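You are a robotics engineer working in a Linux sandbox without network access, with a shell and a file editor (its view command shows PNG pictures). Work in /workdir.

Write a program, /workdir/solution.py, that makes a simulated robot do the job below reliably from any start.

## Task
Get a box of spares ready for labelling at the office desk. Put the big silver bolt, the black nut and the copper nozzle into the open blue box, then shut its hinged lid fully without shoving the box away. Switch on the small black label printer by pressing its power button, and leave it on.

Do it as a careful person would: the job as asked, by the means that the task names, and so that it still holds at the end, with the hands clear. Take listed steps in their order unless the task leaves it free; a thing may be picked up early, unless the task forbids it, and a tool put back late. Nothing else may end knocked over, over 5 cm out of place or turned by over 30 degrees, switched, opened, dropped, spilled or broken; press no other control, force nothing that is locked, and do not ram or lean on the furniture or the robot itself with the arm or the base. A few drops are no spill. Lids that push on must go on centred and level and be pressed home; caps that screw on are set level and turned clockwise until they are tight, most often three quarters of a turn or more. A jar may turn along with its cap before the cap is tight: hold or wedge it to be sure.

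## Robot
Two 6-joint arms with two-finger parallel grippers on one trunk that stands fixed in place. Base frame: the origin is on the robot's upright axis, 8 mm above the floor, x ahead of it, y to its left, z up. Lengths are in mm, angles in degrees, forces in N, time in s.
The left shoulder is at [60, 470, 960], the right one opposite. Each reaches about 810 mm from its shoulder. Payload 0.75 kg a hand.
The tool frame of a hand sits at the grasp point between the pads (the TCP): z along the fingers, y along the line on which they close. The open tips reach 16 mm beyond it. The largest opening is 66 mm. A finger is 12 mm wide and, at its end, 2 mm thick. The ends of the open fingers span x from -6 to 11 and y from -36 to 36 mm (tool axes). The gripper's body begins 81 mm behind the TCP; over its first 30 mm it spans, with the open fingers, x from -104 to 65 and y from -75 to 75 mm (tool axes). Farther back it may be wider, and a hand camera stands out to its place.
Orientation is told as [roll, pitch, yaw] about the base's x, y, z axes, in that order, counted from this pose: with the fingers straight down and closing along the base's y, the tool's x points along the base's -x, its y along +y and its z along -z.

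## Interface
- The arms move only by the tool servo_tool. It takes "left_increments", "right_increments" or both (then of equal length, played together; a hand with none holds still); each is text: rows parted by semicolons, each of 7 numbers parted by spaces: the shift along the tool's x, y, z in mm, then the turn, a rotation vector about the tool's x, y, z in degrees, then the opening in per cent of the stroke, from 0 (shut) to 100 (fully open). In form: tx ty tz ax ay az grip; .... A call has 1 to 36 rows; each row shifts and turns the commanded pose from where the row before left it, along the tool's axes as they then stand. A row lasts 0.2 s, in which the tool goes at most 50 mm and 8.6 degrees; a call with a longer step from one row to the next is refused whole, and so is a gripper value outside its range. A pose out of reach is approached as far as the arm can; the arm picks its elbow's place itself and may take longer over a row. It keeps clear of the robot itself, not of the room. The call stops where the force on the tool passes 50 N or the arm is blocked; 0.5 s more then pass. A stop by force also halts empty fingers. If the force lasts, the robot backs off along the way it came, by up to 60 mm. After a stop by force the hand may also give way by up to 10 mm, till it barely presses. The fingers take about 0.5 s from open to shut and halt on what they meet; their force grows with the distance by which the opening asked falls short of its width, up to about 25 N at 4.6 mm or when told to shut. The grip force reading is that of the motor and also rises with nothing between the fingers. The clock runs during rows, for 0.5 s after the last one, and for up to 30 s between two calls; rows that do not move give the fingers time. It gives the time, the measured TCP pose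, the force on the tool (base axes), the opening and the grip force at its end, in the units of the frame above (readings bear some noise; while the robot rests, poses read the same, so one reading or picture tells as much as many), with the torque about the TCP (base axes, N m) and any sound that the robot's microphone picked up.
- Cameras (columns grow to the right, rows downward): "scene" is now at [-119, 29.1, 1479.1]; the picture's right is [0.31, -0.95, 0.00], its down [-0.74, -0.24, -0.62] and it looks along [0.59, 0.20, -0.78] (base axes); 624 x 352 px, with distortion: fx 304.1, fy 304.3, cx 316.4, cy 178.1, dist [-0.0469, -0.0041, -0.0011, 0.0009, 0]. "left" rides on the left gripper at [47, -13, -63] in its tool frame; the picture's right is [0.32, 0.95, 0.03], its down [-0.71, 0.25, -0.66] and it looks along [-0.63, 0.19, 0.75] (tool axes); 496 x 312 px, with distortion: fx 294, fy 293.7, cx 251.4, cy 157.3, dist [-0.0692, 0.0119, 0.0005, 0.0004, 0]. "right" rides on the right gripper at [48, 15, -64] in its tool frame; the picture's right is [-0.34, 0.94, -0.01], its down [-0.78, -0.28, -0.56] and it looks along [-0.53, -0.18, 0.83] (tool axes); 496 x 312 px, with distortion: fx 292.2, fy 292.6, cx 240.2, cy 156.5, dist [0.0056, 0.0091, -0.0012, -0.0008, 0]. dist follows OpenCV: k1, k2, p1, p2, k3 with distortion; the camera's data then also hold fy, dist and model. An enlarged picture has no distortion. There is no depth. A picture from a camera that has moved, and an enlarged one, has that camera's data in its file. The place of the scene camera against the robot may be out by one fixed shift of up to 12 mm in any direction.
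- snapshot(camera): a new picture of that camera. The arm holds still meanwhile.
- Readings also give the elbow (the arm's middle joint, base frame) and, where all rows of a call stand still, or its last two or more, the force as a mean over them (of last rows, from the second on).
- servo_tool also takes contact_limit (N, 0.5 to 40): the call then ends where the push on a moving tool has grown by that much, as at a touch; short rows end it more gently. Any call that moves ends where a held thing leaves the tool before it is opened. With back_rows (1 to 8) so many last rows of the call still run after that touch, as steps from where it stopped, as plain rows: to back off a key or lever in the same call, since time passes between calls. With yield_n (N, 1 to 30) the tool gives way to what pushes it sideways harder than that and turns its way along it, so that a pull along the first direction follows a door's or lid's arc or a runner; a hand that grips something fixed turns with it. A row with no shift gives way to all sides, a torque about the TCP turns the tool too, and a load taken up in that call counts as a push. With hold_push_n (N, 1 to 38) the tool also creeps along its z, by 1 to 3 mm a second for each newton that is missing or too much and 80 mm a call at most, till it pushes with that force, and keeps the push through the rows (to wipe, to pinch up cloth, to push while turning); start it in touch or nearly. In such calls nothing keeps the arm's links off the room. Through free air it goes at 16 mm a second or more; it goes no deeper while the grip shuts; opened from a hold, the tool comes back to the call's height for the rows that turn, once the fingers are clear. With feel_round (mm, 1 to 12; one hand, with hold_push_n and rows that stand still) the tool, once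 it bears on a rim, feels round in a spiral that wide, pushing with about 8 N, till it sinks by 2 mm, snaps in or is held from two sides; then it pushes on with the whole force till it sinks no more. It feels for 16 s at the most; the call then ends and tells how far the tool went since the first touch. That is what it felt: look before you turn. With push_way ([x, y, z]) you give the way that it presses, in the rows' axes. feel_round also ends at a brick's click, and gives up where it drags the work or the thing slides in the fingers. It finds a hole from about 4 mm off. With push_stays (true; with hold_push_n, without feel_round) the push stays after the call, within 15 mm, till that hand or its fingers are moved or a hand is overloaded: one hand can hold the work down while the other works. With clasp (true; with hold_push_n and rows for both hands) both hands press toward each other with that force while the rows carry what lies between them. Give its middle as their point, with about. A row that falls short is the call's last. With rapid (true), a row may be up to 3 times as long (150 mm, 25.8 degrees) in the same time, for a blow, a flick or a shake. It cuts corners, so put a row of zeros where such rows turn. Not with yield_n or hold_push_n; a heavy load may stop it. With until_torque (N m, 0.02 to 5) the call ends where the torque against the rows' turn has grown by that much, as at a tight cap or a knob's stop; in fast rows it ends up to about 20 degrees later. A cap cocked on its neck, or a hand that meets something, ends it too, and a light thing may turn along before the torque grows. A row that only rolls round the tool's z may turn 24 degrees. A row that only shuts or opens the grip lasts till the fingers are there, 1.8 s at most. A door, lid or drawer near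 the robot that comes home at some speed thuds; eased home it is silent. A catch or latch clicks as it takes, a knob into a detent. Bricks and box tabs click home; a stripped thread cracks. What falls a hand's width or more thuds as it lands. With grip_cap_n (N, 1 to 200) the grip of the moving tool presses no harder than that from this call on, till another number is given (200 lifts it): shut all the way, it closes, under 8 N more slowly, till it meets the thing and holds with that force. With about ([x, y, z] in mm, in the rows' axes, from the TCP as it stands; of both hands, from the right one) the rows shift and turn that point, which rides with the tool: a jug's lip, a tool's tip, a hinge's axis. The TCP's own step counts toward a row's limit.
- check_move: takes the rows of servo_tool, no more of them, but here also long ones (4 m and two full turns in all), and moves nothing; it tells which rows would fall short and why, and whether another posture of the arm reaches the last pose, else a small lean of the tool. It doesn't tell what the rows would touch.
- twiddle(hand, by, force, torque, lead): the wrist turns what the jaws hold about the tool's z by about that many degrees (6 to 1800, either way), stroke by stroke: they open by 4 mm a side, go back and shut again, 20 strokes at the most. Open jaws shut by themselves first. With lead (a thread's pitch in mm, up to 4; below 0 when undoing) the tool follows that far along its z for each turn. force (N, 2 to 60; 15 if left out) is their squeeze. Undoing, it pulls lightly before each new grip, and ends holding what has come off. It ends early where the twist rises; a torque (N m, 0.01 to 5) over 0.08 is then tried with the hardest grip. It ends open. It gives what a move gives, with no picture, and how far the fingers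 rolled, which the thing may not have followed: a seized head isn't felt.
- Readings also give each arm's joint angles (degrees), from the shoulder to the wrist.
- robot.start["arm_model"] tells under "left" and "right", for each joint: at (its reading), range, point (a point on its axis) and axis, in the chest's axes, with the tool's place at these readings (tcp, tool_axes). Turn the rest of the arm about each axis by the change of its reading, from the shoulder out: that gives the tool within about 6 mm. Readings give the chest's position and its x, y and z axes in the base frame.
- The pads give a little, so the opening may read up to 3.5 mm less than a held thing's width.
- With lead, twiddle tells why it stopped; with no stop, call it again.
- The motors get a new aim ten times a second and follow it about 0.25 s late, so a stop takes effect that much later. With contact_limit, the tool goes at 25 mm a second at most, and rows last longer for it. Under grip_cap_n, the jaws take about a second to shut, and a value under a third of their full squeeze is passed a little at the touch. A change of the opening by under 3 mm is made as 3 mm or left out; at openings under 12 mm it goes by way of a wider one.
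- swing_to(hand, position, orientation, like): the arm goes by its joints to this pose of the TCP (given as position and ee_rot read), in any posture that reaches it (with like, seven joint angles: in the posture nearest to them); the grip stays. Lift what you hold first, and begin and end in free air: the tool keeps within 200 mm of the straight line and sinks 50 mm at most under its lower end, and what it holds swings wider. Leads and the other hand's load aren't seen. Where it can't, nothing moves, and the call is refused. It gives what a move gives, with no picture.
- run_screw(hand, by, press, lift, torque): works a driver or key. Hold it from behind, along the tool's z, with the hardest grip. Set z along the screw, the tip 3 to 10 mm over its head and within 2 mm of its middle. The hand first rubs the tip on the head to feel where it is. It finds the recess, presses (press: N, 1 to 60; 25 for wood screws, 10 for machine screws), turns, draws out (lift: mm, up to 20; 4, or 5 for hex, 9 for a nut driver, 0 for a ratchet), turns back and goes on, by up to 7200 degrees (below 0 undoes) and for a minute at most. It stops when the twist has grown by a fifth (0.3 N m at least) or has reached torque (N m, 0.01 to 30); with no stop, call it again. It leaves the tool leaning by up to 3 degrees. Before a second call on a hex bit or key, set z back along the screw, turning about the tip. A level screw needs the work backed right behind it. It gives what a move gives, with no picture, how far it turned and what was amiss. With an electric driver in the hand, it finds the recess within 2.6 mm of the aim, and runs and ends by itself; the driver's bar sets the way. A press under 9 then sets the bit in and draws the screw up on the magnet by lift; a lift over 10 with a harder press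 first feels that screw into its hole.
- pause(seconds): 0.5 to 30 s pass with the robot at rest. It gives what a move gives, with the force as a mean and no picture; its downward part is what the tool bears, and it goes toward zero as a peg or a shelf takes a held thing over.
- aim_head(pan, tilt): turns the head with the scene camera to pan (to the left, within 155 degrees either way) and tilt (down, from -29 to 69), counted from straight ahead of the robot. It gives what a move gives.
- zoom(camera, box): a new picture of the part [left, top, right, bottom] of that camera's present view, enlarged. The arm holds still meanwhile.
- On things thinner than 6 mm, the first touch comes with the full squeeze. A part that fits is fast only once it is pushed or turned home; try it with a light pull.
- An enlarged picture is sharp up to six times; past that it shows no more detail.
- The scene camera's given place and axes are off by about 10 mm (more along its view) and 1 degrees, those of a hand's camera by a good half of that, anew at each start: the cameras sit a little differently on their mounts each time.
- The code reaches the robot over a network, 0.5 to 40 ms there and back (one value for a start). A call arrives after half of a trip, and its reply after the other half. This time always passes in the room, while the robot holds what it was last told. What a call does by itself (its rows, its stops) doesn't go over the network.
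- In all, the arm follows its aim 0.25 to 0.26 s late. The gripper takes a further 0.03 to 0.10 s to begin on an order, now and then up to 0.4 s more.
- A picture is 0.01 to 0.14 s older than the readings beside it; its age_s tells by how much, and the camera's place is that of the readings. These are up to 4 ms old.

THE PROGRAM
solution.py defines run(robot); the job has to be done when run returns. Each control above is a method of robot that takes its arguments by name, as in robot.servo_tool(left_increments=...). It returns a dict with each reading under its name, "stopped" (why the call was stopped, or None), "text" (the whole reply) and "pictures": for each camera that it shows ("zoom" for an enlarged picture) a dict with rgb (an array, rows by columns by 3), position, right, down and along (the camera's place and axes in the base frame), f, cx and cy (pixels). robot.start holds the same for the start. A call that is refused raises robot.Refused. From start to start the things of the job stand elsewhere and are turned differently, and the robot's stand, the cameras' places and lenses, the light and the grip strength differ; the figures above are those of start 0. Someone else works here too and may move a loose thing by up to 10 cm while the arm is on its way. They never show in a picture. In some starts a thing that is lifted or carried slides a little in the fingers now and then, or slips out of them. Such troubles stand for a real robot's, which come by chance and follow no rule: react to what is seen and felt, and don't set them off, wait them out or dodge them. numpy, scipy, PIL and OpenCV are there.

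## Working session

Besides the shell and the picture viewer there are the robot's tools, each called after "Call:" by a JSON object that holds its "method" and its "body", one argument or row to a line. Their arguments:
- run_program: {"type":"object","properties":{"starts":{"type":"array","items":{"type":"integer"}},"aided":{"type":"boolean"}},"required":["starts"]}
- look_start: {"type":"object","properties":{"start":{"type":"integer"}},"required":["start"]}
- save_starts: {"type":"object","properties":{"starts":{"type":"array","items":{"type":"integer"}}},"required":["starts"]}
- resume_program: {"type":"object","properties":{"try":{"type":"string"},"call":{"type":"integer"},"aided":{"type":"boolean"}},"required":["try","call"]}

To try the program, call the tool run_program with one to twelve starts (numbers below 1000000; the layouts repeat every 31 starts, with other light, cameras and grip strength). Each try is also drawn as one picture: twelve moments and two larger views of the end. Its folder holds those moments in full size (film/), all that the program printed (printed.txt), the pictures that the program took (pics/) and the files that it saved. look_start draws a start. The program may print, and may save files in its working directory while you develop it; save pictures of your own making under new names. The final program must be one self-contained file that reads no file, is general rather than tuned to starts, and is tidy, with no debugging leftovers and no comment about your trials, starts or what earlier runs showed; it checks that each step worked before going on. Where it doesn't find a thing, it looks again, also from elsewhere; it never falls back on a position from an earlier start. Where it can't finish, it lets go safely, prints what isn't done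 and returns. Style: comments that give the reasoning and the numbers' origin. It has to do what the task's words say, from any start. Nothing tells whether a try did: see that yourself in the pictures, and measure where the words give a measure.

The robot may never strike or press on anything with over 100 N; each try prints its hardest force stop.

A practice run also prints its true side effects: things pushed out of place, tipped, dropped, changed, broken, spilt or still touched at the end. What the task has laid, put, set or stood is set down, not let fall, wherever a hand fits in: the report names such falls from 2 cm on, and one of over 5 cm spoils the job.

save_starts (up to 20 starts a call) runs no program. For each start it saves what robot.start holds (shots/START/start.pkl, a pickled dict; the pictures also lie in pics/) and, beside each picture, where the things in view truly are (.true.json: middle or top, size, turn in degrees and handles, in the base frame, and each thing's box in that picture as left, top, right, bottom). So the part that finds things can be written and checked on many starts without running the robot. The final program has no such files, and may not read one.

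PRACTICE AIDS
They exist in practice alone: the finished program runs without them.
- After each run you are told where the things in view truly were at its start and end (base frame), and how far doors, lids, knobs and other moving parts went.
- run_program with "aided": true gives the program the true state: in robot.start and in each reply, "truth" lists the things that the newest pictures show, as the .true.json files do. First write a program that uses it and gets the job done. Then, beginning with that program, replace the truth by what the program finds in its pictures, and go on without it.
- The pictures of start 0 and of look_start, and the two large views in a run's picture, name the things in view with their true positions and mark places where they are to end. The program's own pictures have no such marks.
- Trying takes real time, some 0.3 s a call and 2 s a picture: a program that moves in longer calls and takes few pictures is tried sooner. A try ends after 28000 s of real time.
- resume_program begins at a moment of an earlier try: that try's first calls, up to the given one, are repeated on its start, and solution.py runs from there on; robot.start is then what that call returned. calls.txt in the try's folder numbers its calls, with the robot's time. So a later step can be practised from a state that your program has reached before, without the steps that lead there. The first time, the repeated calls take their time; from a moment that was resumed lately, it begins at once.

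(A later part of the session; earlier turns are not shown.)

```bash
cd /workdir && wc -l src/*.py dev/zdebug.py && cat mk.sh && cat src/a_head.py src/j_job.py
```

```text
    25 src/a_head.py
   133 src/b_kin.py
   206 src/c_shapes.py
   334 src/d_vision.py
   281 src/e_world.py
   162 src/f_arm.py
   165 src/g_room.py
   262 src/h_plans.py
   191 src/i_scout.py
   205 src/j_job.py
    76 dev/zdebug.py
  2040 total
#!/bin/bash
cd /workdir; cat src/[a-y]_*.py > solution.py; [ "$1" = final ] || cat dev/zdebug.py >> solution.py; python -m py_compile solution.py; rm -rf __pycache__; wc -l solution.py
"""Pack bolt, nut and nozzle into the blue box, shut its lid and switch the label printer on.

The arms and cameras are some degrees off, so nothing is taken from a single picture. Each thing
has a simple 3-D shape whose outline is fitted to pictures, and all outlines together give the
things' places, the desk's height and the errors of the arms and cameras. Moves are chosen from
many candidates by reach and clearance, and each step is checked by grip, sound or picture.

Lengths are in mm, angles in degrees, forces in N.
"""
import types

import cv2
import numpy as np
from scipy.linalg import block_diag
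from scipy.sparse.csgraph import dijkstra
from scipy.spatial.transform import Rotation

UP = np.array([0.0, 0.0, 1.0])
HANDS = ("left", "right")


class Setback(Exception):
    """A step did not work. The hand is safe, and the step may be tried again."""


# ---------------------------------------------------------------------------- the job

class Job(Scout):
    """The steps of the job. Each one checks its result, and raises a Setback if that is amiss."""

    def attempt(self, step, *arguments, tries=6):
        for _ in range(tries):
            try:
                step(*arguments)
                return True
            except (Setback, self.robot.Refused) as setback:
                print(f"Setback: {setback}")
        return False

    def inspect(self, hand, thing, distances, points=None, **options):
        """Get a thing's exact place from near by. `points` are those of it that matter most."""
        self.calibrate(hand)
        for factor in (1, 1.6):
            view = self.hand_picture(hand, thing.corners() if points is None else points,
                                     factor * np.array(distances), **{"but": [thing], **options})
            before = thing.origin
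            if self.resight(view, thing):
                if length(thing.origin - before) > 35:
                    raise Setback(f"the {thing.name} has been moved")
                return view
        thing.forget()
        raise Setback(f"the {thing.name} is not where it was")

    def last_look(self, hand, thing):
        """How far a thing is off its known place, just before the hand goes in."""
        view, before = self.picture(hand), thing.origin
        sighting = confirm(self.world, view, thing)
        if sighting is not thing.sighting and sighting.seen > 0.5 and sighting.match < 0.45:
            if not discover(self.world, view, thing, before, SHIFTED):
                thing.forget()
        if not thing.found or length(thing.origin - before) > 6:
            raise Setback(f"the {thing.name} has been moved")
        return thing.origin - before

    def check_box(self, hand):
        """Make sure that the box is still in place, when the hand is too near to see all of it."""
        world = self.world
        if world.box_astray(self.picture(hand)) or world.box_astray(self.head_picture(world.box.origin, 200)):
            self.inspect(hand, world.box, (280, 360))
            raise Setback("the box seemed out of place")

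    def choose_grip(self, part, hands):
        """A grip with which the part goes into the box; failing that, to a better spot on the desk."""
        planner = self.planner
        grip = planner.transfer(hands, part, planner.in_box(part))
        if grip is None or grip.cost + grip.release.cost > 70:
            spots = planner.on_desk(part, self.overview)
            grip = planner.transfer(hands, part, spots, grip.cost + grip.release.cost - 50 if grip else np.inf) or grip
        if grip is None:
            raise Setback(f"there is no way to take the {part.name}")
        return grip

    def pick(self, grip):
        arm, part, opening = self.arms[grip.hand], grip.part, self.planner.opening(grip.part)
        arm.grip(opening)
        self.travel(grip.hand, grip.hover)
        grip.tcp = grip.tcp + self.last_look(grip.hand, part)
        part.forget()
        if arm.reach(grip.tcp, grip.axes):
            arm.grip(0.0)
        if arm.spans(part):
            arm.held = grip
        else:
            arm.grip(max(opening, arm.width + 8))
        arm.line(grip.tcp + APPROACH * grip.way, grip.axes)
        if not arm.held:
            raise Setback(f"the fingers did not get the {part.name}")

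    def set_down(self, arm, pose, opening):
        """Lower the held part along a planned way, let go where it touches, and draw back."""
        arm.reach(pose.tcp + UP, pose.axes)
        if length(arm.pose[0] - pose.tcp) < 12:
            arm.grip(opening)
        arm.line(pose.tcp + APPROACH * pose.way, pose.axes)
        if arm.held:
            raise Setback(f"something is in the way of the {arm.held.part.name}")

    def put(self, grip):
        arm, part = self.arms[grip.hand], grip.part
        if not arm.held:
            return
        self.find(self.world.box)
        # A plan serves once; after a setback the box may stand elsewhere.
        release, grip.release = grip.release or self.planner.best_release(grip, self.planner.in_box(part)), None
        if release is None:
            raise Setback(f"there is no way to put the {part.name} into the box")
        self.travel(grip.hand, release.hover)
        self.check_box(grip.hand)
        self.set_down(arm, release, release.opening)
        part.suppose(release.shape, release.place)

    def take_back(self, grip):
        if self.arms[grip.hand].held:
            self.travel(grip.hand, grip.hover)
            self.set_down(self.arms[grip.hand], grip, self.planner.opening(grip.part))

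    def check_tray(self, hand, part):
        """See that a part just let go is in the tray. Shiny parts may not be recognised there."""
        world, box = self.world, self.world.box
        floor = box.origin + (ring(1, 0) * [90, 55, 0] + 15 * UP) @ box.axes.T
        view = self.inspect(hand, box, (250, 310), points=np.vstack([floor, part.corners()[::3]]), but=[part] + world.parts)
        for other in world.parts:
            if other.found and world.in_tray(other.origin):
                self.resight(view, other)

    def pack(self, part):
        world = self.world
        self.find(world.box)
        self.find(part)
        if world.in_tray(part.origin):
            return
        grip = self.choose_grip(part, nearer_hands(world.box.origin))
        self.inspect(grip.hand, part, (160, 200), wish=lambda joints: 0.1 * length(joints - grip.hover))
        grip = self.choose_grip(part, [grip.hand])
        self.pick(grip)
        if not self.attempt(self.put, grip, tries=3):
            self.attempt(self.take_back, grip, tries=3)
        if not (part.found and world.in_tray(part.origin)):
            raise Setback(f"the {part.name} is not in the box yet")
        self.check_tray(grip.hand, part)
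        if not world.in_tray(part.origin):
            raise Setback(f"the {part.name} lies beside the box")

    def surest_hand(self, planner, what):
        plan = best_of(map(planner, HANDS))
        if plan is None:
            raise Setback(f"neither hand gets at the {what}")
        return plan.hand

    def swing_lid(self):
        box = self.world.box
        self.find(box)
        if box.place[LID] < LID_FALLS:
            return
        hand = self.surest_hand(self.planner.lid_sweep, "lid")
        self.inspect(hand, box, (300, 380))
        plan, arm = self.planner.lid_sweep(hand), self.arms[hand]
        if plan is None:
            raise Setback("the lid is out of reach")
        self.travel(hand, plan.path[0])
        self.check_box(hand)
        arm.follow([posture for a, b in zip(plan.path, plan.path[1:]) for posture in np.linspace(a, b, 3)[1:]])
        box.suppose(box.shape, np.r_[box.place[:LID], 2.5])
        self.inspect(hand, box, (300, 380), floor=200)

    def latch_lid(self):
        box = self.world.box
        self.swing_lid()
        hand = self.surest_hand(self.planner.lid_press, "lid")
        if box.sighting.view.camera != hand:
            self.inspect(hand, box, (300, 380))
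        plan, arm = self.planner.lid_press(hand), self.arms[hand]
        arm.grip(0.0)
        self.travel(hand, plan.hover)
        self.check_box(hand)
        if not arm.press(plan.tcp, plan.axes, -UP, np.arange(-8, 45, 3), 8):
            raise Setback("the lid's latch did not click")

    def lamp_is_lit(self, hand, **options):
        """Look at the printer's front from near by, which also tells just where its button is."""
        printer = self.world.printer
        front = np.vstack([Printer.LAMP + ring(22, 0) @ turn(0, 90.0),
                           [(x, Printer.FRONT, z) for x in (-64, 0, 64) for z in (45, 130)]])
        view = self.inspect(hand, printer, (230, 290), points=printer.origin + front @ printer.axes.T,
                            facing=unit(0.4 * UP - printer.axes[:, 1]), **options)
        spots = printer.origin + (Printer.LAMP + np.transpose(grid(range(-8, 9), [0], range(-8, 9)))) @ printer.axes.T
        pixels = view.project(spots, *self.world.camera(view))[0]
        if printer.sighting.detail < 0.6 or view.in_sight(pixels).mean() < 0.8:
            raise Setback("the printer's front is not in sight")
        column, row = np.round(pixels[view.in_sight(pixels)]).astype(int).T
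        self.green = view.greenness[row, column].sum()
        return self.green > 4

    def switch_on(self):
        printer = self.world.printer
        self.find(printer)
        hand = self.surest_hand(self.planner.button_press, "printer's button")
        plan, arm = self.planner.button_press(hand), self.arms[hand]
        if printer.sighting.view.camera != hand:
            self.inspect(hand, printer, (320, 400), facing=unit(UP - printer.axes[:, 1]), floor=100)
        if self.lamp_is_lit(hand, wish=lambda joints: 0.1 * length(joints - plan.hover)):
            return
        plan = self.planner.button_press(hand)
        arm.grip(0.0)
        self.travel(hand, plan.hover)
        self.picture(hand)
        arm.press(plan.tcp, plan.axes, printer.axes[:, 1], np.arange(-6, 25, 1.2), 10)
        if not self.lamp_is_lit(hand):
            raise Setback("the printer's lamp is dark")


def run(robot):
    job = Job(robot)
    job.survey()
    for thing in job.world.things:
        job.attempt(job.find, thing, tries=1)
    if all([job.attempt(job.pack, part, tries=5) for part in job.world.parts]):
        job.attempt(job.latch_lid, tries=3)
    job.attempt(job.switch_on, tries=3)
    job.attempt(job.withdraw, HANDS)
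```

```bash
cd /workdir && cat src/i_scout.py src/f_arm.py
```

```text
# ---------------------------------------------------------------------------- getting about and looking

class Scout:
    """Takes the arms from place to place, and finds things with the three cameras."""

    def __init__(self, robot):
        self.robot, self.world = robot, World()
        self.arms = {hand: Arm(robot, self.world, hand) for hand in HANDS}
        self.planner = Planner(self.world, self.arms)
        self.rng = np.random.default_rng(0)
        self.parked, self.calibrated = set(), set()
        self.whole = {}  # each camera's latest whole picture
        self.first = {camera: self.picture(camera) for camera in ("scene",) + HANDS}

    def picture(self, camera, middle=None, radius=None):
        """A whole picture, or the part of it within `radius` of a point, enlarged up to six times."""
        size = np.array(self.robot.start["pictures"][camera]["rgb"].shape[1::-1])
        centre = half = size / 2
        if middle is not None:
            whole = self.whole[camera]
            (pixel,), (depth,) = whole.project(middle[None], *self.world.camera(whole))
            half = half * np.clip(radius * whole.focal / max(depth, 1) / half[1], 1 / 6, 1)
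            centre = np.clip(pixel, half, size - half)
        box = np.round(np.r_[centre - half, centre + half]).astype(int).tolist()
        arm = self.arms.get(camera)
        view = View(camera, self.robot.zoom(camera=camera, box=box)["pictures"]["zoom"], arm and arm.readings)
        self.world.admit(view)
        view.screens = ROBOT_BLOCKS + self.planner.other_arms(camera)
        if middle is None:
            self.whole[camera] = view
            if arm:
                self.world.fit_fingers(view, arm.width)
        if arm:
            self.world.mask_fingers(view, arm.width)
            if arm.held:
                tcp, axes = arm.pose
                view.screens += [(tcp + axes @ ball[:3], axes, np.full(3, ball[3] + 3)) for ball in arm.held.load]
        return view

    def head_picture(self, middle, radius):
        whole = self.whole["scene"]
        if not whole.in_sight(whole.project(middle[None], *self.world.camera(whole))[0], 25)[0]:
            way = middle - whole.eye
            self.robot.aim_head(pan=float(np.clip(bearing(way), -150, 150)),
                                tilt=float(min(np.degrees(np.arctan2(-way[2], length(way[:2]))), 68)))
            self.world.turn_head()
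            self.picture("scene")
        return self.picture("scene", middle, radius)

    def travel(self, hand, joints):
        """Go round all that is known to a posture. A load is carried low, in case it slips."""
        arm, world = self.arms[hand], self.world
        # Until box and printer are found, keep higher than they stand.
        over = 60 if world.box.found and world.printer.found else 150 if world.box.found else 210
        lowest = min(arm.pose[0][2], forward(hand, joints)[0][2])
        room = self.planner.room(hand, arm.width, more=self.planner.other_arms(hand),
                                 load=arm.held and arm.held.load, floor=np.clip(lowest - 55, world.desk, world.desk + over))
        arm.anchor()
        stations = room.route(arm.joints, joints, self.rng, climb_cost=1.0 if arm.held else 0.0)
        if stations is None:
            raise Setback(f"no free way for the {hand} hand")
        self.parked.discard(hand)
        # Each station comes twice, so that the trailing arm does not cut the corner.
        path = [posture for a, b in zip(stations, stations[1:]) for posture in (*room.stride(a, b, 30)[1:], b)]
        if not (arm.follow(path) and arm.settle(joints)):
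            raise Setback(f"the {hand} arm was stopped: {arm.reply['stopped']}")

    def park(self, hand, spots, weights):
        self.travel(hand, self.planner.park(hand, self.whole["scene"].eye, spots, weights))
        self.parked.add(hand)

    def withdraw(self, hands):
        """Fold arms away from the things."""
        spots = np.vstack([thing.origin + ring(60, 30) for thing in self.world.things if thing.found])
        for hand in hands:
            if hand not in self.parked:
                self.park(hand, spots, np.ones(len(spots)))

    def hand_picture(self, hand, points, distances, **options):
        """Bring a hand's camera to where it sees the points, and take a picture."""
        self.withdraw(set(HANDS) - {hand})
        arm = self.arms[hand]
        plan = self.planner.view(hand, self.whole[hand] if arm.held else self.first[hand], points, distances, **options)
        if plan is None:
            raise Setback(f"the {hand} hand finds no place to look from")
        self.travel(hand, plan.joints)
        if not arm.held:
            arm.grip(FULL_OPENING)
        return self.picture(hand)

    def recognise(self, view, thing, about, within):
        """Look for a thing near a spot; the likely candidates get an enlarged picture each."""
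        tried = []
        for sighting in candidates(self.world, view, thing, about, within):
            spot, span = np.r_[sighting.values[:2], self.world.desk], thing.shape.span
            if sighting.match > 0.45 and len(tried) < 2 and all(length(spot - other) > span / 2 for other in tried):
                tried.append(spot)
                closer = self.picture(view.camera, spot + thing.shape.height * UP, 35 + 0.65 * span)
                if discover(self.world, closer, thing, spot, span):
                    return True
        return False

    def resight(self, view, thing):
        """Whether a picture shows a thing where it was, or else shifted by a hand's breadth."""
        return (confirm(self.world, view, thing) is thing.sighting
                or discover(self.world, view, thing, thing.origin, SHIFTED))

    def calibrate(self, hand):
        """Three pictures of a big thing, with the wrist turned differently, tell the arm's errors."""
        if hand in self.calibrated:
            return
        world, sighted = self.world, 0
        self.find(world.box)
        far = length(world.box.origin - SHOULDER[hand]) > 900
        mark = world.printer if far and world.printer.found else world.box
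        for roll, twist in ((-25, -70), (25, 0), (25, 70), (-15, 0), (0, -35), (0, 35)):
            view = self.hand_picture(
                hand, mark.corners(), (340, 420, 520), but=[mark], floor=150,
                wish=lambda joints: 0.25 * np.abs(joints[:, [3, 5]] - (roll, twist)).sum(-1))
            if self.resight(view, mark) if sighted else discover(world, view, mark, mark.origin, SHIFTED):
                sighted += 1
                for thing in world.things:
                    if thing.found and thing is not mark:
                        confirm(world, view, thing)
            if sighted == 3:
                break
        if sighted < 2:
            mark.forget()
            raise Setback(f"the {hand} hand does not see the {mark.name}")
        self.calibrated.add(hand)

    def search(self, thing, about, spread):
        """Comb the desk round a spot: with the head, then with the hands where that sees nothing."""
        world = self.world
        x, y = grid(range(-520, 521, 40), range(-520, 521, 40))
        spots = np.c_[about[0] + x, about[1] + y, np.full(len(x), world.desk + 20)]
        chances = np.exp(-(x * x + y * y) / spread ** 2) + 0.02 * (np.hypot(x, y) < 520)
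        chances *= np.min([length(spots - SHOULDER[hand]) for hand in HANDS], axis=0) < 950
        chances *= distance_to(ROBOT_BLOCKS, spots + 40 * UP) > 0
        for hand in HANDS:
            self.park(hand, spots, chances)
        neighbours = length(spots[:, None] - spots) < 150
        for by_hand in (False, True)[:1 + world.box.found]:
            open_spots = by_hand | ~blocked(ROBOT_BLOCKS + self.planner.other_arms("scene") + world.blocks(), self.whole["scene"].eye, spots)
            for _ in range(8):
                best = np.argmax(open_spots * (neighbours @ (chances * open_spots)))
                patch = neighbours[best] & open_spots & (chances > 0.2 * chances[neighbours[best]].max())
                if not patch.any():
                    break
                if by_hand:
                    hand = nearer_hands(spots[best])[0]
                    self.calibrate(hand)
                    try:
                        view = self.hand_picture(hand, spots[patch], (300, 400, 500), floor=150)
                    except Setback:
                        chances[patch] *= 0.05
                        continue
                else:
                    view = self.head_picture(spots[best], 100 + thing.shape.span)
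                if self.recognise(view, thing, spots[best] - 20 * UP, 400):
                    return
                eye, axes = world.camera(view)
                seen = view.in_sight(view.project(spots, eye, axes)[0], 25)
                for aside in ring(30, 0, 4):
                    seen &= ~blocked(view.screens + world.blocks(), eye, spots + aside)
                chances[seen] *= 0.05
                chances[patch] *= 0.6
        raise Setback(f"the {thing.name} is not to be seen")

    def find(self, thing):
        """Make sure that a thing's place is known."""
        world, whole = self.world, self.whole["scene"]
        if thing.found:
            return
        if thing.last_seen is not None:
            about, spread = thing.last_seen, SHIFTED
        elif world.box.found:
            about, spread = world.box.origin, 350.0
        else:
            about, spread = whole.cast(whole.size / 2, *world.camera(whole), world.desk), 450.0
        if not self.recognise(self.head_picture(about, spread), thing, about, 1.3 * spread):
            self.search(thing, about, spread)

    def survey(self):
        """Clear the head's view and find all things that can be found."""
        world, whole = self.world, self.whole["scene"]
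        spots = whole.cast(np.transpose(grid(*np.linspace(0.2, 0.8, 14) * whole.size[:, None])), *world.camera(whole), world.desk)
        for hand in HANDS:
            self.park(hand, spots, 1.0 - blocked(ROBOT_BLOCKS, whole.eye, spots))


# ---------------------------------------------------------------------------- moving an arm

class Arm:
    """Drives one arm along paths of true joint angles, allowing for its errors and its lag."""

    def __init__(self, robot, world, hand):
        self.robot, self.world, self.hand = robot, world, hand
        self.reply = robot.start
        self.heading = np.ones(6)
        self.trim = {1: np.zeros(6), -1: np.zeros(6)}  # lag beyond the model, learnt on the way
        self.opening = FULL_OPENING
        self.command = forward(hand, self.readings)[:2]
        self.command_known = False
        self.sounds = []
        self.held = None  # the grip in which it holds a part

    @property
    def readings(self):
        return np.delete(np.array(self.reply[self.hand + "_joint angles"], float), 2)

    @property
    def joints(self):
        return self.readings + self.world.joint_errors(self.hand, self.readings)

    @property
    def pose(self):
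        return forward(self.hand, self.joints)[:2]

    @property
    def width(self):
        return self.reply[self.hand + "_grip_width"]

    @property
    def force(self):
        return np.array(self.reply[self.hand + "_contact_force"], float)

    def spans(self, part):
        """Whether the fingers have halted at a part's width; the pads give by up to 3.5 mm."""
        return -8 < self.width - part.shape.width * part.size[0] < 6

    def heard(self, word):
        return any(word in sound for sound in self.sounds)

    def _play(self, rows, **options):
        """Send rows of six numbers, 36 to a call. Tells whether all of them ran."""
        grip = 100 * min(self.opening / FULL_OPENING, 1)
        for first in range(0, len(rows), 36):
            text = ";".join(" ".join(f"{value:.3f}" for value in (*row, grip))
                            for row in rows[first:first + 36])
            self.reply = self.robot.servo_tool(**{self.hand + "_increments": text}, **options)
            if self.reply.get("heard"):
                self.sounds.append(str(self.reply["heard"]))
            if self.reply["stopped"]:
                # A stop puts the command back to about where the tool is.
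                self.command = forward(self.hand, self.readings)[:2]
                self.command_known = False
                return False
        return True

    def _lead(self, readings):
        """The command that brings the motors to these readings, with the present heading."""
        trim = np.where(self.heading > 0, self.trim[1], self.trim[-1])
        return forward(self.hand, readings + motor_lag(readings, self.heading) + trim)[:2]

    def _rows_to(self, tcp, axes):
        """Rows that take the command to a pose, within the 50 mm and 8.6 degrees of a row."""
        from_tcp, from_axes = self.command
        swing = Rotation.from_matrix(from_axes.T @ axes).as_rotvec(degrees=True)
        count = int(max(length(tcp - from_tcp) / 45, length(swing) / 8.3)) + 1
        self.command = tcp, axes
        return [np.r_[(tcp - from_tcp) @ from_axes @ rotation(swing * k / count), swing] / count
                for k in range(count)]

    def anchor(self):
        """In free air, make the command known again: swing_to sets it outright."""
        if self.command_known:
            return
        tcp, axes = self._lead(self.readings)
        angles = Rotation.from_matrix(axes @ tool_axes(0.0)).as_euler("xyz", degrees=True)
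        try:
            self.reply = self.robot.swing_to(hand=self.hand, position=tcp.tolist(),
                                             orientation=angles.tolist(),
                                             like=np.insert(self.readings, 2, 0).tolist())
        except self.robot.Refused:
            return
        if not self.reply["stopped"]:
            self.command, self.command_known = (tcp, axes), True

    def follow(self, path, **options):
        """Pass through postures, one a row. Tells whether the arm got through unstopped."""
        rows, last = [], self.readings
        for joints in path:
            readings = joints - self.world.joint_errors(self.hand, joints)
            moved = np.abs(readings - last) > 0.1  # the readings' own step
            self.heading = np.where(moved, np.sign(readings - last), self.heading)
            last = np.where(moved, readings, last)
            rows += self._rows_to(*self._lead(readings))
        through = self._play(rows, **options)
        if self.held and self.width < 5:
            part, self.held = self.held.part, None
            part.last_seen = np.r_[self.pose[0][:2], self.world.desk]
            raise Setback(f"the {part.name} has slipped out")
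        return through

    def settle(self, joints, within=1.5):
        """After a move through free air, learn what lag is left and take it out."""
        for _ in range(3):
            if length(forward(self.hand, joints)[0] - self.pose[0]) < within:
                break
            for sense, trim in self.trim.items():
                trim += np.where(self.heading == sense, 0.8 * (joints - self.joints), 0)
                np.clip(trim, -1.2, 1.2, out=trim)
            if not self.follow([joints]):
                return False
        return True

    def line(self, tcp, axes=None, step=8.0, **options):
        """Move the TCP straight to a place, by `step` a row, turning evenly to the axes."""
        from_tcp, from_axes = self.pose
        swing = np.zeros(3) if axes is None else Rotation.from_matrix(
            from_axes.T @ axes).as_rotvec(degrees=True)
        count = int(max(length(tcp - from_tcp) / step, length(swing) / 4)) + 1
        path = [self.joints]
        for share in np.arange(1, count + 1) / count:
            joints = inverse(self.hand, from_tcp + (tcp - from_tcp) * share,
                             from_axes @ rotation(swing * share), near=path[-1])
            if np.isnan(joints).any():
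                break
            path.append(joints)
        return self.follow(path[1:], **options) and len(path) > count

    def reach(self, tcp, axes):
        """Go straight to a pose, the last bit slowly, and come to rest exactly there."""
        return (self.line(tcp, axes, step=6.0)
                and self.settle(inverse(self.hand, tcp, axes, near=self.joints), within=1.2))

    def press(self, tcp, axes, push, depths, most):
        """Aim ever deeper along `push` until something clicks or has given by `most`; back off.

        A soft arm that presses also veers aside and would drag the thing along, so each step
        takes that drift out.
        """
        start, aside = self.pose[0], np.zeros(3)
        self.reach(tcp + depths[0] * push, axes)
        self.sounds.clear()
        for depth in depths[1:]:
            joints = inverse(self.hand, tcp + depth * push + aside, axes, near=self.joints)
            if np.isnan(joints).any() or not self.follow([joints]) or self.heard("click"):
                break
            way = self.pose[0] - tcp
            if way @ push > most:
                break
            aside -= 0.6 * (way - (way @ push) * push)
        self.line(start, axes)
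        return self.heard("click")

    def grip(self, opening):
        if opening != self.opening:
            self.opening, self.held = opening, None
            self._play([np.zeros(6)] * 2)
```

```bash
cd /workdir && cat src/g_room.py src/h_plans.py
```

```text
# ---------------------------------------------------------------------------- keeping clear

# The plate that bears the arms and their feet on it, as the head camera shows them; its mast.
ROBOT_BLOCKS = [block((-255, -607, 775), (181, 607, 838)),
                block((-140, 370, 830), (162, 570, 860)), block((-140, -570, 830), (162, -370, 860)),
                block((-10, 400, 830), (130, 540, 985)), block((-10, -540, 830), (130, -400, 985))]
MAST = block((-260, -70, 830), (-80, 70, 1550))


def finger_balls(opening, side):
    """Balls (x, y, z, radius) that fill one finger, a wedge that widens by 1 in 3 from its end."""
    balls = []
    for back in (1, 6, 12, 19, 27, 37, 49, 63, 76):
        half_width = 5.5 + 0.33 * min(back, 63) - 0.5 * max(back - 63, 0)
        half_thick = 1.2 + 0.175 * min(back, 63)
        across = (-1, 0, 1) if back < 45 else (-1, 1)
        balls += [(TIP[0] + k * (half_width - half_thick), side * (opening / 2 + half_thick),
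                   TIP[2] - back, 1.15 * half_thick) for k in across]
    return np.array(balls)


def body_balls(hand):
    """Balls that fill the rail, hand camera, motor, the bracket on the far side, and the wrist."""
    aside = 15 * SENSE[hand]
    rail = [(x, y, -83, 20) for x in (-9, 9) for y in (-60, -30, 0, 30, 60)]
    return np.array(rail + [(56, aside, -72, 18), (35, aside, -82, 11), (-6, 0, -115, 33),
                            (-55, 0, -125, 18), (-84, -9, -114, 27), (-84, 9, -114, 27),
                            (0, 0, -160, 38), (0, 0, -200, 40)], float)


def arm_balls(hand, joints, in_tool):
    """Middles (..., n, 3) and radii of the balls `in_tool` and then of the arm's links."""
    tcp, axes, elbow = forward(hand, joints)
    wrist = tcp - axes[..., 2] * WRIST_TO_TCP
    links = [wrist + (elbow - wrist) * share for share in (0.16, 0.32, 0.5, 0.68, 0.84, 1)]
    middles = tcp[..., None, :] + in_tool[:, :3] @ np.swapaxes(axes, -1, -2)
    return (np.concatenate([middles, np.stack(links, axis=-2)], axis=-2),
            np.r_[in_tool[:, 3], np.full(len(links), 38.0)])


def arm_blocks(hand, joints):
    """Blocks round the upper arm, the forearm, the gripper's body and the fingers."""
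    tcp, axes, elbow = forward(hand, joints)
    wrist = tcp - axes[:, 2] * WRIST_TO_TCP
    upper = turn(2, SENSE[hand] * joints[0]) @ turn(1, joints[1])
    crank = SHOULDER[hand] + upper[:, 2] * ((elbow - SHOULDER[hand]) @ upper[:, 2])
    links = [((a + b) / 2, np.c_[unit(b - a), upper[:, 1], np.cross(unit(b - a), upper[:, 1])],
              np.array([length(b - a) / 2 + 32, half, half]))
             for a, b, half in ((SHOULDER[hand], crank, 24), (crank, elbow, 38), (elbow, wrist, 36))]
    gripper = [block((-35, -35, -235), (35, 35, -95)), block((-112, -38, -145), (0, 38, -87)),
               block((-30, -80, -103), (30, 80, -60)), block((0, -32, -92), (74, 32, -54)),
               block((-18, -52, -60), (18, 52, 16))]
    return links + moved_blocks(gripper, axes, tcp)


def distance_to(blocks, points):
    """Distance of each point to the nearest block; below zero inside one."""
    flat = points.reshape(-1, 3).astype(np.float32)
    nearest = np.full(len(flat), 1e4, np.float32)
    for middle, axes, half in blocks:
        x, y, z = np.abs(np.float32(axes.T) @ (flat - np.float32(middle)).T) - np.float32(half)[:, None]
        outside = np.sqrt(np.maximum(x, 0) ** 2 + np.maximum(y, 0) ** 2 + np.maximum(z, 0) ** 2)
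        nearest = np.minimum(nearest, outside + np.minimum(np.maximum(np.maximum(x, y), z), 0))
    return nearest.reshape(points.shape[:-1])


class Room:
    """The free space for one hand with a given opening and load.

    Walls are not looked for. Instead the hand keeps within FENCE of the lines from its shoulder
    to the things, which stand on the near half of a desk that is some 750 mm deep.
    """
    FENCE = 370.0

    def __init__(self, hand, blocks, desk, sites, opening, load=None, floor=-np.inf, fingers=(-1, 1)):
        self.hand, self.blocks = hand, blocks + ROBOT_BLOCKS + [MAST]
        self.spokes = (np.reshape(sites, (-1, 3)) - SHOULDER[hand])[:, :2]
        low = [finger_balls(opening, side) for side in fingers] + ([] if load is None else [load])
        self.in_tool = np.vstack(low + [body_balls(hand)])
        self.low_count = sum(map(len, low))
        # Fingers and load may go down to `floor`; all else stays over what lies flat on the desk.
        self.floors = floor, max(floor, desk + 8)

    def clearance(self, joints, more_blocks=()):
        middles, radii = arm_balls(self.hand, joints, self.in_tool)
        floors = np.where(np.arange(len(radii)) < self.low_count, *self.floors)
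        gaps = np.minimum(distance_to(self.blocks + list(more_blocks), middles), middles[..., 2] - floors) - radii
        if len(self.spokes):
            out = (middles[..., ::6, None, :] - SHOULDER[self.hand])[..., :2]
            along = np.clip((out * self.spokes).sum(-1) / length(self.spokes) ** 2, 0, 1)
            stray = length(out - along[..., None] * self.spokes).min(-1)
            gaps[..., ::6] = np.minimum(gaps[..., ::6], np.maximum(self.FENCE - stray, 480 - length(out[..., 0, :])) - 50)
        return gaps.min(-1)

    def _marks(self, joints):
        """Three far-apart points of the hand, whose travel measures a move."""
        marks = np.array([(0, 0, 16, 0), (-90, 60, -100, 0), (-90, -60, -100, 0)], float)
        return arm_balls(self.hand, joints, marks)[0][..., :3, :]

    def stride(self, start, goal, step, max_turn=6.0):
        """Postures from start to goal, so close that no part of the hand goes over `step` each."""
        fine = np.linspace(start, goal, 9)
        way = length(np.diff(self._marks(fine), axis=0)).max(-1).sum()
        count = int(max(way / step, np.abs(goal - start).max() / max_turn)) + 1
        return np.linspace(start, goal, count + 1)

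    def route(self, start, goal, rng, climb_cost=0.0):
        """Postures between which the joints can move straight, or None. A lazy random road map."""
        ends = np.array([start, goal])
        end_marks, end_room = self._marks(ends), self.clearance(ends)

        def free(joints, margin):
            # The ends may be tighter than the margin; the need grows with the way from them.
            away = length(self._marks(joints)[:, None] - end_marks).max(-1)
            need = np.minimum(end_room - 2 + 0.1 * np.maximum(away - 30, 0), margin).min(-1)
            return self.clearance(joints) >= need

        for count, margin in ((120, 18), (300, 14), (500, 8)):
            shares = np.clip(rng.uniform(-0.5, 1.5, (count, 1)), 0, 1)
            spread = rng.normal(size=(count, 6)) * [12, 12, 16, 14, 18, 25] - [0, 8, 0, 0, -8, 0]
            nodes = start + (goal - start) * shares + spread * rng.uniform(0.2, 1.8, (count, 1))
            nodes = nodes[np.isfinite(strain(nodes))]
            nodes = np.vstack([ends, nodes[free(nodes, margin)]])
            marks = self._marks(nodes)
            height = np.maximum(marks[:, 0, 2] - end_marks[:, 0, 2].max(), 0)
            cost = (length(marks[:, None] - marks).mean(-1) + length(nodes[:, None] - nodes) + 20
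                    + climb_cost * (height[:, None] + height))
            checked = set()
            for _ in range(2 * count):
                total, before = dijkstra(cost, indices=0, return_predecessors=True)
                if not np.isfinite(total[1]):
                    break
                chain = [1]
                while chain[-1]:
                    chain.append(before[chain[-1]])
                for a, b in zip(chain, chain[1:]):
                    if (a, b) not in checked and not free(self.stride(nodes[a], nodes[b], 10), margin).all():
                        cost[a, b] = cost[b, a] = np.inf
                        break
                    checked.add((a, b))
                else:
                    return nodes[chain[::-1]]
        return None


def tightness(clearance, least=3.0, ample=16.0):
    """Cost of a clearance: none when ample, rising as it shrinks, inf under the least."""
    return np.where(clearance >= least, 0.25 * np.maximum(ample - clearance, 0) ** 2, np.inf)


def cheapest(costs, further_costs, ceiling=np.inf):
    """Index and total of the best candidate. The dear further costs are reckoned only as needed."""
    order = np.argsort(costs)
    order = order[np.isfinite(costs[order])]
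    best = None
    for first in range(0, len(order), 200):
        batch = order[first:first + 200]
        if costs[batch[0]] >= ceiling:
            break
        totals = np.nan_to_num(costs[batch] + further_costs(batch), nan=np.inf, posinf=np.inf)
        if totals.min() < ceiling:
            best, ceiling = batch[totals.argmin()], totals.min()
    return best, ceiling


# ---------------------------------------------------------------------------- choosing moves
#
# Each plan lays out a grid of tool poses and takes the cheapest. The costs are in rough points:
# ten stand for a marked drawback, such as an arm near full stretch or a gap under 10 mm.

Plan = types.SimpleNamespace
APPROACH = 55.0  # the straight last stretch to a grip or a release; it clears a 45 mm rim
LID_FALLS = 42.0  # hinge friction holds the lid down to about 50 degrees; below, it falls shut


def best_of(plans):
    return min(filter(None, plans), key=lambda plan: plan.cost, default=None)


class Planner:
    def __init__(self, world, arms):
        self.world, self.arms = world, arms

    def other_arms(self, hand):
        return [one for other, arm in self.arms.items() if other != hand for one in arm_blocks(other, arm.joints)]

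    def room(self, hand, opening, but=(), more=(), **options):
        return Room(hand, self.world.blocks(but) + list(more), self.world.desk, self.world.sites, opening, **options)

    def effort(self, hand, joints):
        """Cost of getting to postures from the present one."""
        return 0.04 * length(joints - self.arms[hand].joints)

    def park(self, hand, eye, spots, weights):
        """A high, folded posture that hides least of the spots from the head's camera."""
        options = np.array([(waist, *fold) for waist in range(-165, 31, 15)
                            for fold in ((-35, 105, 0, 100, 0), (-12, 95, 0, 95, 0))], float)
        hidden = [weights @ blocked(arm_blocks(hand, joints), eye, spots) / weights.sum() for joints in options]
        # An arm that points ahead or inward would be in the other arm's way.
        return options[np.argmin(100 * np.array(hidden) + 0.03 * np.abs(options[:, 0] + 90))]

    def view(self, hand, sample, points, distances, but=(), facing=UP, wish=None, floor=25.0):
        """A posture from which the hand's camera sees the points, best from the side `facing`."""
        mount, axes = sample.mounted(self.world.values[sample.unknowns])
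        middle = (points.min(0) + points.max(0)) / 2
        yaw, pitch, lean, distance = grid(range(0, 360, 15), range(-75, 76, 15), range(-45, 46, 15), distances)
        tools = tool_axes(yaw, pitch, lean)
        sight = tools @ unit(axes[:, 2] - 0.12 * axes[:, 1])  # the fingers leave most room there
        eyes = middle - sight * distance[:, None]
        joints = inverse(hand, eyes - tools @ mount, tools)
        slant = np.degrees(np.arccos(np.clip(-sight @ facing, -1, 1)))
        costs = (strain(joints) + 0.02 * np.maximum(slant - 30, 0) ** 2 + 15 * np.log(distance / distances[0])
                 + (self.effort(hand, joints) if wish is None else wish(joints)))
        held = self.arms[hand].held
        room = self.room(hand, FULL_OPENING, floor=self.world.desk + floor, load=held and held.load)
        screens = self.world.blocks(but) + ROBOT_BLOCKS
        points = points[np.linspace(0, len(points) - 1, min(len(points), 24)).astype(int)]

        def further_costs(batch):
            pixels = sample.project(points, eyes[batch], tools[batch] @ axes)[0]
            seen = (sample.in_sight(pixels, 12) & ~blocked(screens, eyes[batch, None], points)).mean(-1)
            return np.where(seen > 0.3, 70 * (1 - seen), np.inf) + tightness(room.clearance(joints[batch]), 14, 22)

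        best, cost = cheapest(np.where(slant < 70, costs, np.inf), further_costs)
        return None if best is None else Plan(hand=hand, joints=joints[best], cost=cost)

    @staticmethod
    def opening(part):
        return part.shape.width * part.size[0] + 20

    def _straight(self, hand, room, tcp, tools, way, least):
        """Postures at the far end of a straight approach, and the cost of the whole stretch."""
        end = inverse(hand, tcp, tools)
        stretch = inverse(hand, tcp + np.multiply.outer(np.linspace(0, APPROACH, 4), way), tools, near=end)
        costs = tightness(room.clearance(end), least)
        open_end = np.isfinite(costs)
        costs[open_end] = tightness(room.clearance(stretch[:, open_end]).min(0), least)
        return stretch[-1], costs + 0.5 * strain(stretch).max(0)

    def grips(self, hand, part):
        """The ways to close on a part, cheapest first; of those that hold it alike, only one."""
        shape, size, opening = part.shape, part.size, self.opening(part)
        # Fingers that close a little askew turn the part till it lies square between them.
        upright_tube = shape.period == 1
        yaw, skew, pitch, lean, along, climb = grid(
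            shape.closing_yaws(), [0] if upright_tube else [-16, 0, 16], range(-80, 81, 10),
            [-10, 0, 10] if upright_tube else shape.leans, shape.grip_places, [0.5, 0])
        tools = tool_axes(part.place[YAW] + yaw + skew, pitch, lean)
        offsets = np.outer(along * size[0], shape.posture[:, 2])
        middles = part.origin + (shape.middle(size) + offsets) @ part.axes.T
        # The tips pass the part's middle by 8 mm, or as far as they can while 3 mm off the desk.
        tips = middles + 8 * tools[..., 2]
        lowest = tips[:, 2] - np.abs(tools[:, 2, :2]) @ [TIP_HALF_WIDTH, opening / 2]
        short = np.maximum(part.origin[2] + 3 - lowest, 0)
        tcps = tips + short[:, None] * UP - tools @ TIP
        joints = inverse(hand, tcps, tools)
        costs = (0.003 * pitch ** 2 + np.abs(lean) * (1.2 if shape.standing else 0.3) + 0.6 * np.abs(skew) + short
                 + 0.03 * (along - shape.grip_places[0]) ** 2 - climb + strain(joints) + 0.5 * self.effort(hand, joints))
        keep = np.flatnonzero(np.isfinite(costs))
        ways = unit(climb[:, None] * UP - tools[..., 2])
        room = self.room(hand, opening, but=[part], floor=self.world.desk - 20)
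        joints[keep], stretch_costs = self._straight(hand, room, tcps[keep], tools[keep], ways[keep], 0)
        costs[keep] += stretch_costs
        balls, given = shape.sized_balls(size), set()
        for k in keep[np.argsort(costs[keep])]:
            kind = yaw[k] * (not shape.standing), pitch[k], lean[k] * (not shape.standing), along[k]
            if np.isfinite(costs[k]) and kind not in given and len(given) < 30:
                given.add(kind)
                square = tool_axes(yaw[k], *kind[1:3])
                held_axes = square.T @ shape.posture
                held_middle = (middles[k] - tcps[k]) @ tools[k] - offsets[k] @ square
                yield Plan(hand=hand, part=part, tcp=tcps[k], axes=tools[k], way=ways[k], hover=joints[k],
                           cost=costs[k], held_axes=held_axes, held_middle=held_middle,
                           load=np.c_[balls[:, :3] @ held_axes.T + held_middle, balls[:, 3]])

    def in_box(self, part):
        """Targets in the tray: one for each way up in which the part is steady and fits."""
        box = self.world.box
        x, y = grid([-66, -40, 0, 40, 66], [-32, -16, 0, 16, 32])
        spots = np.c_[x, y, np.full(len(x), Box.FLOOR)] * box.size[0] @ box.axes.T + box.origin
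        # The earlier parts keep to the tray's sides, to leave room for the last.
        costs = 0.2 * (32 - np.abs(y)) * (part is not self.world.parts[-1])
        shapes = part.shapes if isinstance(part.shape, Nozzle) else part.shapes[:1]
        return [Plan(spots=spots, costs=costs, shape=shape) for shape in shapes
                if 2 * shape.middle(part.size)[2] < Box.HEADROOM * box.size[0]]

    def on_desk(self, part, view):
        """Targets on bare desk, with room around, from which a part can be taken anew."""
        world = self.world
        x, y = grid(range(-400, 401, 40), range(-400, 401, 40))
        spots = world.box.origin + np.c_[x, y, 0 * x]
        known = np.vstack(world.sites + [world.box.corners()])
        hull = cv2.convexHull(np.float32(known[:, :2]))
        spots = spots[[cv2.pointPolygonTest(hull, tuple(spot[:2]), True) > 0 for spot in spots]]
        pixels = view.project(spots[:, None] + ring(35, 0, 8), *world.camera(view))[0]
        bare = cv2.remap(view.bareness, np.float32(pixels), None, cv2.INTER_NEAREST).mean(-1)
        gap = distance_to(world.blocks(but=[part]) + ROBOT_BLOCKS, spots + 60 * UP)
        stretch = length((spots - SHOULDER[nearer_hands(world.box.origin)[0]])[:, :2])
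        costs = (60 * (1 - bare) + 0.004 * np.maximum(170 - gap, 0) ** 2 + 0.2 * np.maximum(stretch - 480, 0)
                 + 100 * (length(spots - part.origin) < 50))
        best = np.argsort(costs)[:30]
        return [Plan(spots=spots[best], costs=costs[best] - costs.min(), shape=part.shape)]

    def transfer(self, hands, part, targets, ceiling=np.inf):
        """The best way to grip a part so that it can be set down at one of the targets."""
        best = None
        for hand in hands:
            for grip in self.grips(hand, part):
                if grip.cost >= ceiling:
                    break
                grip.release = self.best_release(grip, targets, ceiling - grip.cost)
                if grip.release:
                    best, ceiling = grip, grip.cost + grip.release.cost - 2  # less is not worth the search
        return best

    def best_release(self, grip, targets, ceiling=np.inf):
        best = None
        for target in targets:
            best = self.release(grip, target, best.cost if best else ceiling) or best
        return best

    def release(self, grip, target, ceiling=np.inf):
        """The best pose at which the held part touches down, upright or all but lying flat."""
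        hand, part, rest = grip.hand, grip.part, target.shape
        opening = self.opening(part) - 8
        tools = tool_axes(*grid(range(0, 360, 15), range(-70, 71, 10), range(-48, 49, 12)))
        held = np.vstack(rest.own_solids(part.size)) @ grip.held_axes.T + grip.held_middle
        tips = TIP + np.array([(x * TIP_HALF_WIDTH, y * opening / 2, 0) for x in (-1, 1) for y in (-1, 1)])
        height = np.maximum(-(tools[:, 2] @ held.T).min(-1), 1.5 - (tools[:, 2] @ tips.T).min(-1))
        drop = height + tools[:, 2] @ grip.held_middle - rest.middle(part.size)[2]
        # A nozzle stays upright only if it is set down so, and topples only if it leans far.
        uprightness = np.abs(tools[:, 2] @ grip.held_axes[:, 2])
        settles = uprightness > (0.995 if isinstance(rest, Nozzle) else 0.8) if rest.standing else uprightness < 0.65
        turns, places = np.int64(grid(np.flatnonzero(settles & (drop < 16.5)), range(len(target.spots))))
        tools, drop, spots = tools[turns], drop[turns], target.spots[places]
        tcps = spots - tools @ grip.held_middle * [1, 1, 0] + height[turns, None] * UP
        joints = inverse(hand, tcps, tools)
        ways = unit(2 * UP - tools[..., 2])
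        yaws = bearing(tools @ (grip.held_axes[:, 0] if rest.standing else -grip.held_axes[:, 2]))
        room = self.room(hand, opening, but=[part], load=grip.load)
        costs = ((0.05 if isinstance(rest, Nozzle) else 0.1) * drop ** 2 + target.costs[places] + strain(joints)
                 + 0.02 * length(joints - grip.hover))
        balls = rest.sized_balls(part.size)

        def further_costs(some):
            lying = spots[some, None] + (balls[:, :3] @ rest.posture.T + rest.middle(part.size)) @ turn(2, -yaws[some])
            return (tightness((distance_to(room.blocks, lying) - balls[:, 3]).min(-1), 2, 10)
                    + self._straight(hand, room, tcps[some], tools[some], ways[some], 2)[1])

        best, cost = cheapest(costs, further_costs, ceiling)
        if best is None:
            return None
        return Plan(tcp=tcps[best], axes=tools[best], way=ways[best], opening=opening, cost=cost, drop=drop[best],
                    hover=inverse(hand, tcps[best] + APPROACH * ways[best], tools[best], near=joints[best]),
                    shape=rest, place=np.r_[spots[best] - self.world.desk * UP, yaws[best], 0])

    def lid_sweep(self, hand):
        """Postures in which the open hand straddles the lid's edge, and one pad draws it over.

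        The pad follows the edge's arc, so it does not rub on it; rubbing would drag the box along.
        """
        box = self.world.box
        angles = np.linspace(box.place[LID] + 6, LID_FALLS, 12)
        yaw, pitch, lean, x, share = grid(range(0, 360, 15), range(-75, 76, 15), range(-60, 61, 12), range(-72, 73, 24), (0, 0.6))
        lids = box.axes @ turn(0, -angles)[:, None]
        tools = box.axes @ turn(0, (angles[0] - angles)[:, None] * share) @ tool_axes(yaw, pitch, lean)
        edge = np.c_[x, np.full(len(x), 5 - Box.LID_WIDTH), np.full(len(x), Box.LID_DEPTH - 2)]
        edges = box.origin + (box.axes @ Box.HINGE + (lids @ edge[..., None])[..., 0]) * box.size[0]
        forth = -(lids @ unit(np.array([0, Box.LID_DEPTH, Box.LID_WIDTH])))
        side = -np.sign((tools[0, ..., 1] * forth[0]).sum(-1))  # of the finger behind the lid
        pad = TIP + np.c_[0 * side, side * FULL_OPENING / 2, np.full(len(x), -16.0)]
        squareness = (-side[:, None] * tools[..., 1] * forth).sum(-1).min(0)
        keep = np.flatnonzero((squareness > 0.4) & ((tools[..., 2] * lids[..., 1]).sum(-1).min(0) > 0.15))
        tools, side = tools[:, keep], side[keep]
        tcps = edges[:, keep] - (tools @ pad[keep, :, None])[..., 0]
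        # It comes in along the lid's plane and leaves upward.
        tcps = np.concatenate([tcps[:1] - 40 * lids[0, ..., 1], tcps, tcps[-1:] + 40 * UP])
        tools = np.concatenate([tools[:1], tools, tools[-1:]])
        joints = inverse(hand, tcps, tools, near=inverse(hand, tcps[6], tools[6]))
        costs = (strain(joints).max(0) + 60 * (1 - squareness[keep]) + 0.05 * np.abs(x[keep])
                 + 0.5 * np.abs(np.diff(joints, axis=0)).max((0, 2)) + 0.5 * self.effort(hand, joints[0]))
        rooms = {sign: self.room(hand, FULL_OPENING, but=[box], fingers=[-sign]) for sign in (-1, 1)}

        def further_costs(batch):
            gaps = np.zeros(len(batch))
            for sign, room in rooms.items():
                these = side[batch] == sign
                gaps[these] = np.min([room.clearance(joints[step, batch[these]], box.blocks(angle)) for step, angle in
                                      ((0, box.place[LID]), (1, box.place[LID]), (4, angles[3]), (8, angles[7]), (12, angles[11]), (13, angles[11]))], axis=0)
            return tightness(gaps, 4, 14)

        best, cost = cheapest(costs, further_costs)
        return None if best is None else Plan(hand=hand, path=joints[:, best], cost=cost)

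    def poke(self, hand, spots, push, steepest, wish=0.0):
        """A pose in which the shut fingertips touch one of the spots, to press along `push`."""
        yaw, pitch, lean, spot = grid(range(0, 360, 15), range(-90, 91, 10), range(-60, 61, 15), range(len(spots)))
        tools = tool_axes(yaw, pitch, lean)
        slant = np.degrees(np.arccos(np.clip(tools[..., 2] @ push, -1, 1)))
        # Aslant, a corner of the tips touches first.
        corner = TIP + np.clip(4 * push @ tools, -1, 1) * [TIP_HALF_WIDTH - 1, 1.5, 0]
        tcps = spots[spot.astype(int)] - (tools @ corner[..., None])[..., 0]
        joints = inverse(hand, tcps, tools)
        costs = (np.where(slant < steepest, 0.006 * slant ** 2, np.inf) + strain(joints) + 1.5 * spot
                 + 0.5 * self.effort(hand, joints))
        whole, body = self.room(hand, 0.0), self.room(hand, 0.0, fingers=())

        def hover(batch):
            return inverse(hand, tcps[batch] - 25 * push, tools[batch], near=joints[batch])

        best, cost = cheapest(costs, lambda batch: 0.5 * strain(hover(batch)) + tightness(whole.clearance(hover(batch)), 8, 16)
                              + tightness(body.clearance(joints[batch]), 12, 24))
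        if best is None:
            return None
        return Plan(hand=hand, tcp=tcps[best], axes=tools[best], joints=joints[best], hover=hover(best), cost=cost, slant=slant[best])

    def lid_press(self, hand):
        """Over the latch, as near to the front as the lid's top is flat."""
        box = self.world.box
        spots = [(x, 19 - Box.HALF_WIDTH, Box.HINGE[2] + Box.LID_DEPTH) for x in (0, -30, 30, -60, 60)]
        return self.poke(hand, np.array(spots) * box.size[0] @ box.axes.T + box.origin, -UP, 62)

    def button_press(self, hand):
        printer = self.world.printer
        return self.poke(hand, (printer.origin + printer.axes @ Printer.BUTTON * printer.size[0])[None], printer.axes[:, 1], 68)
```

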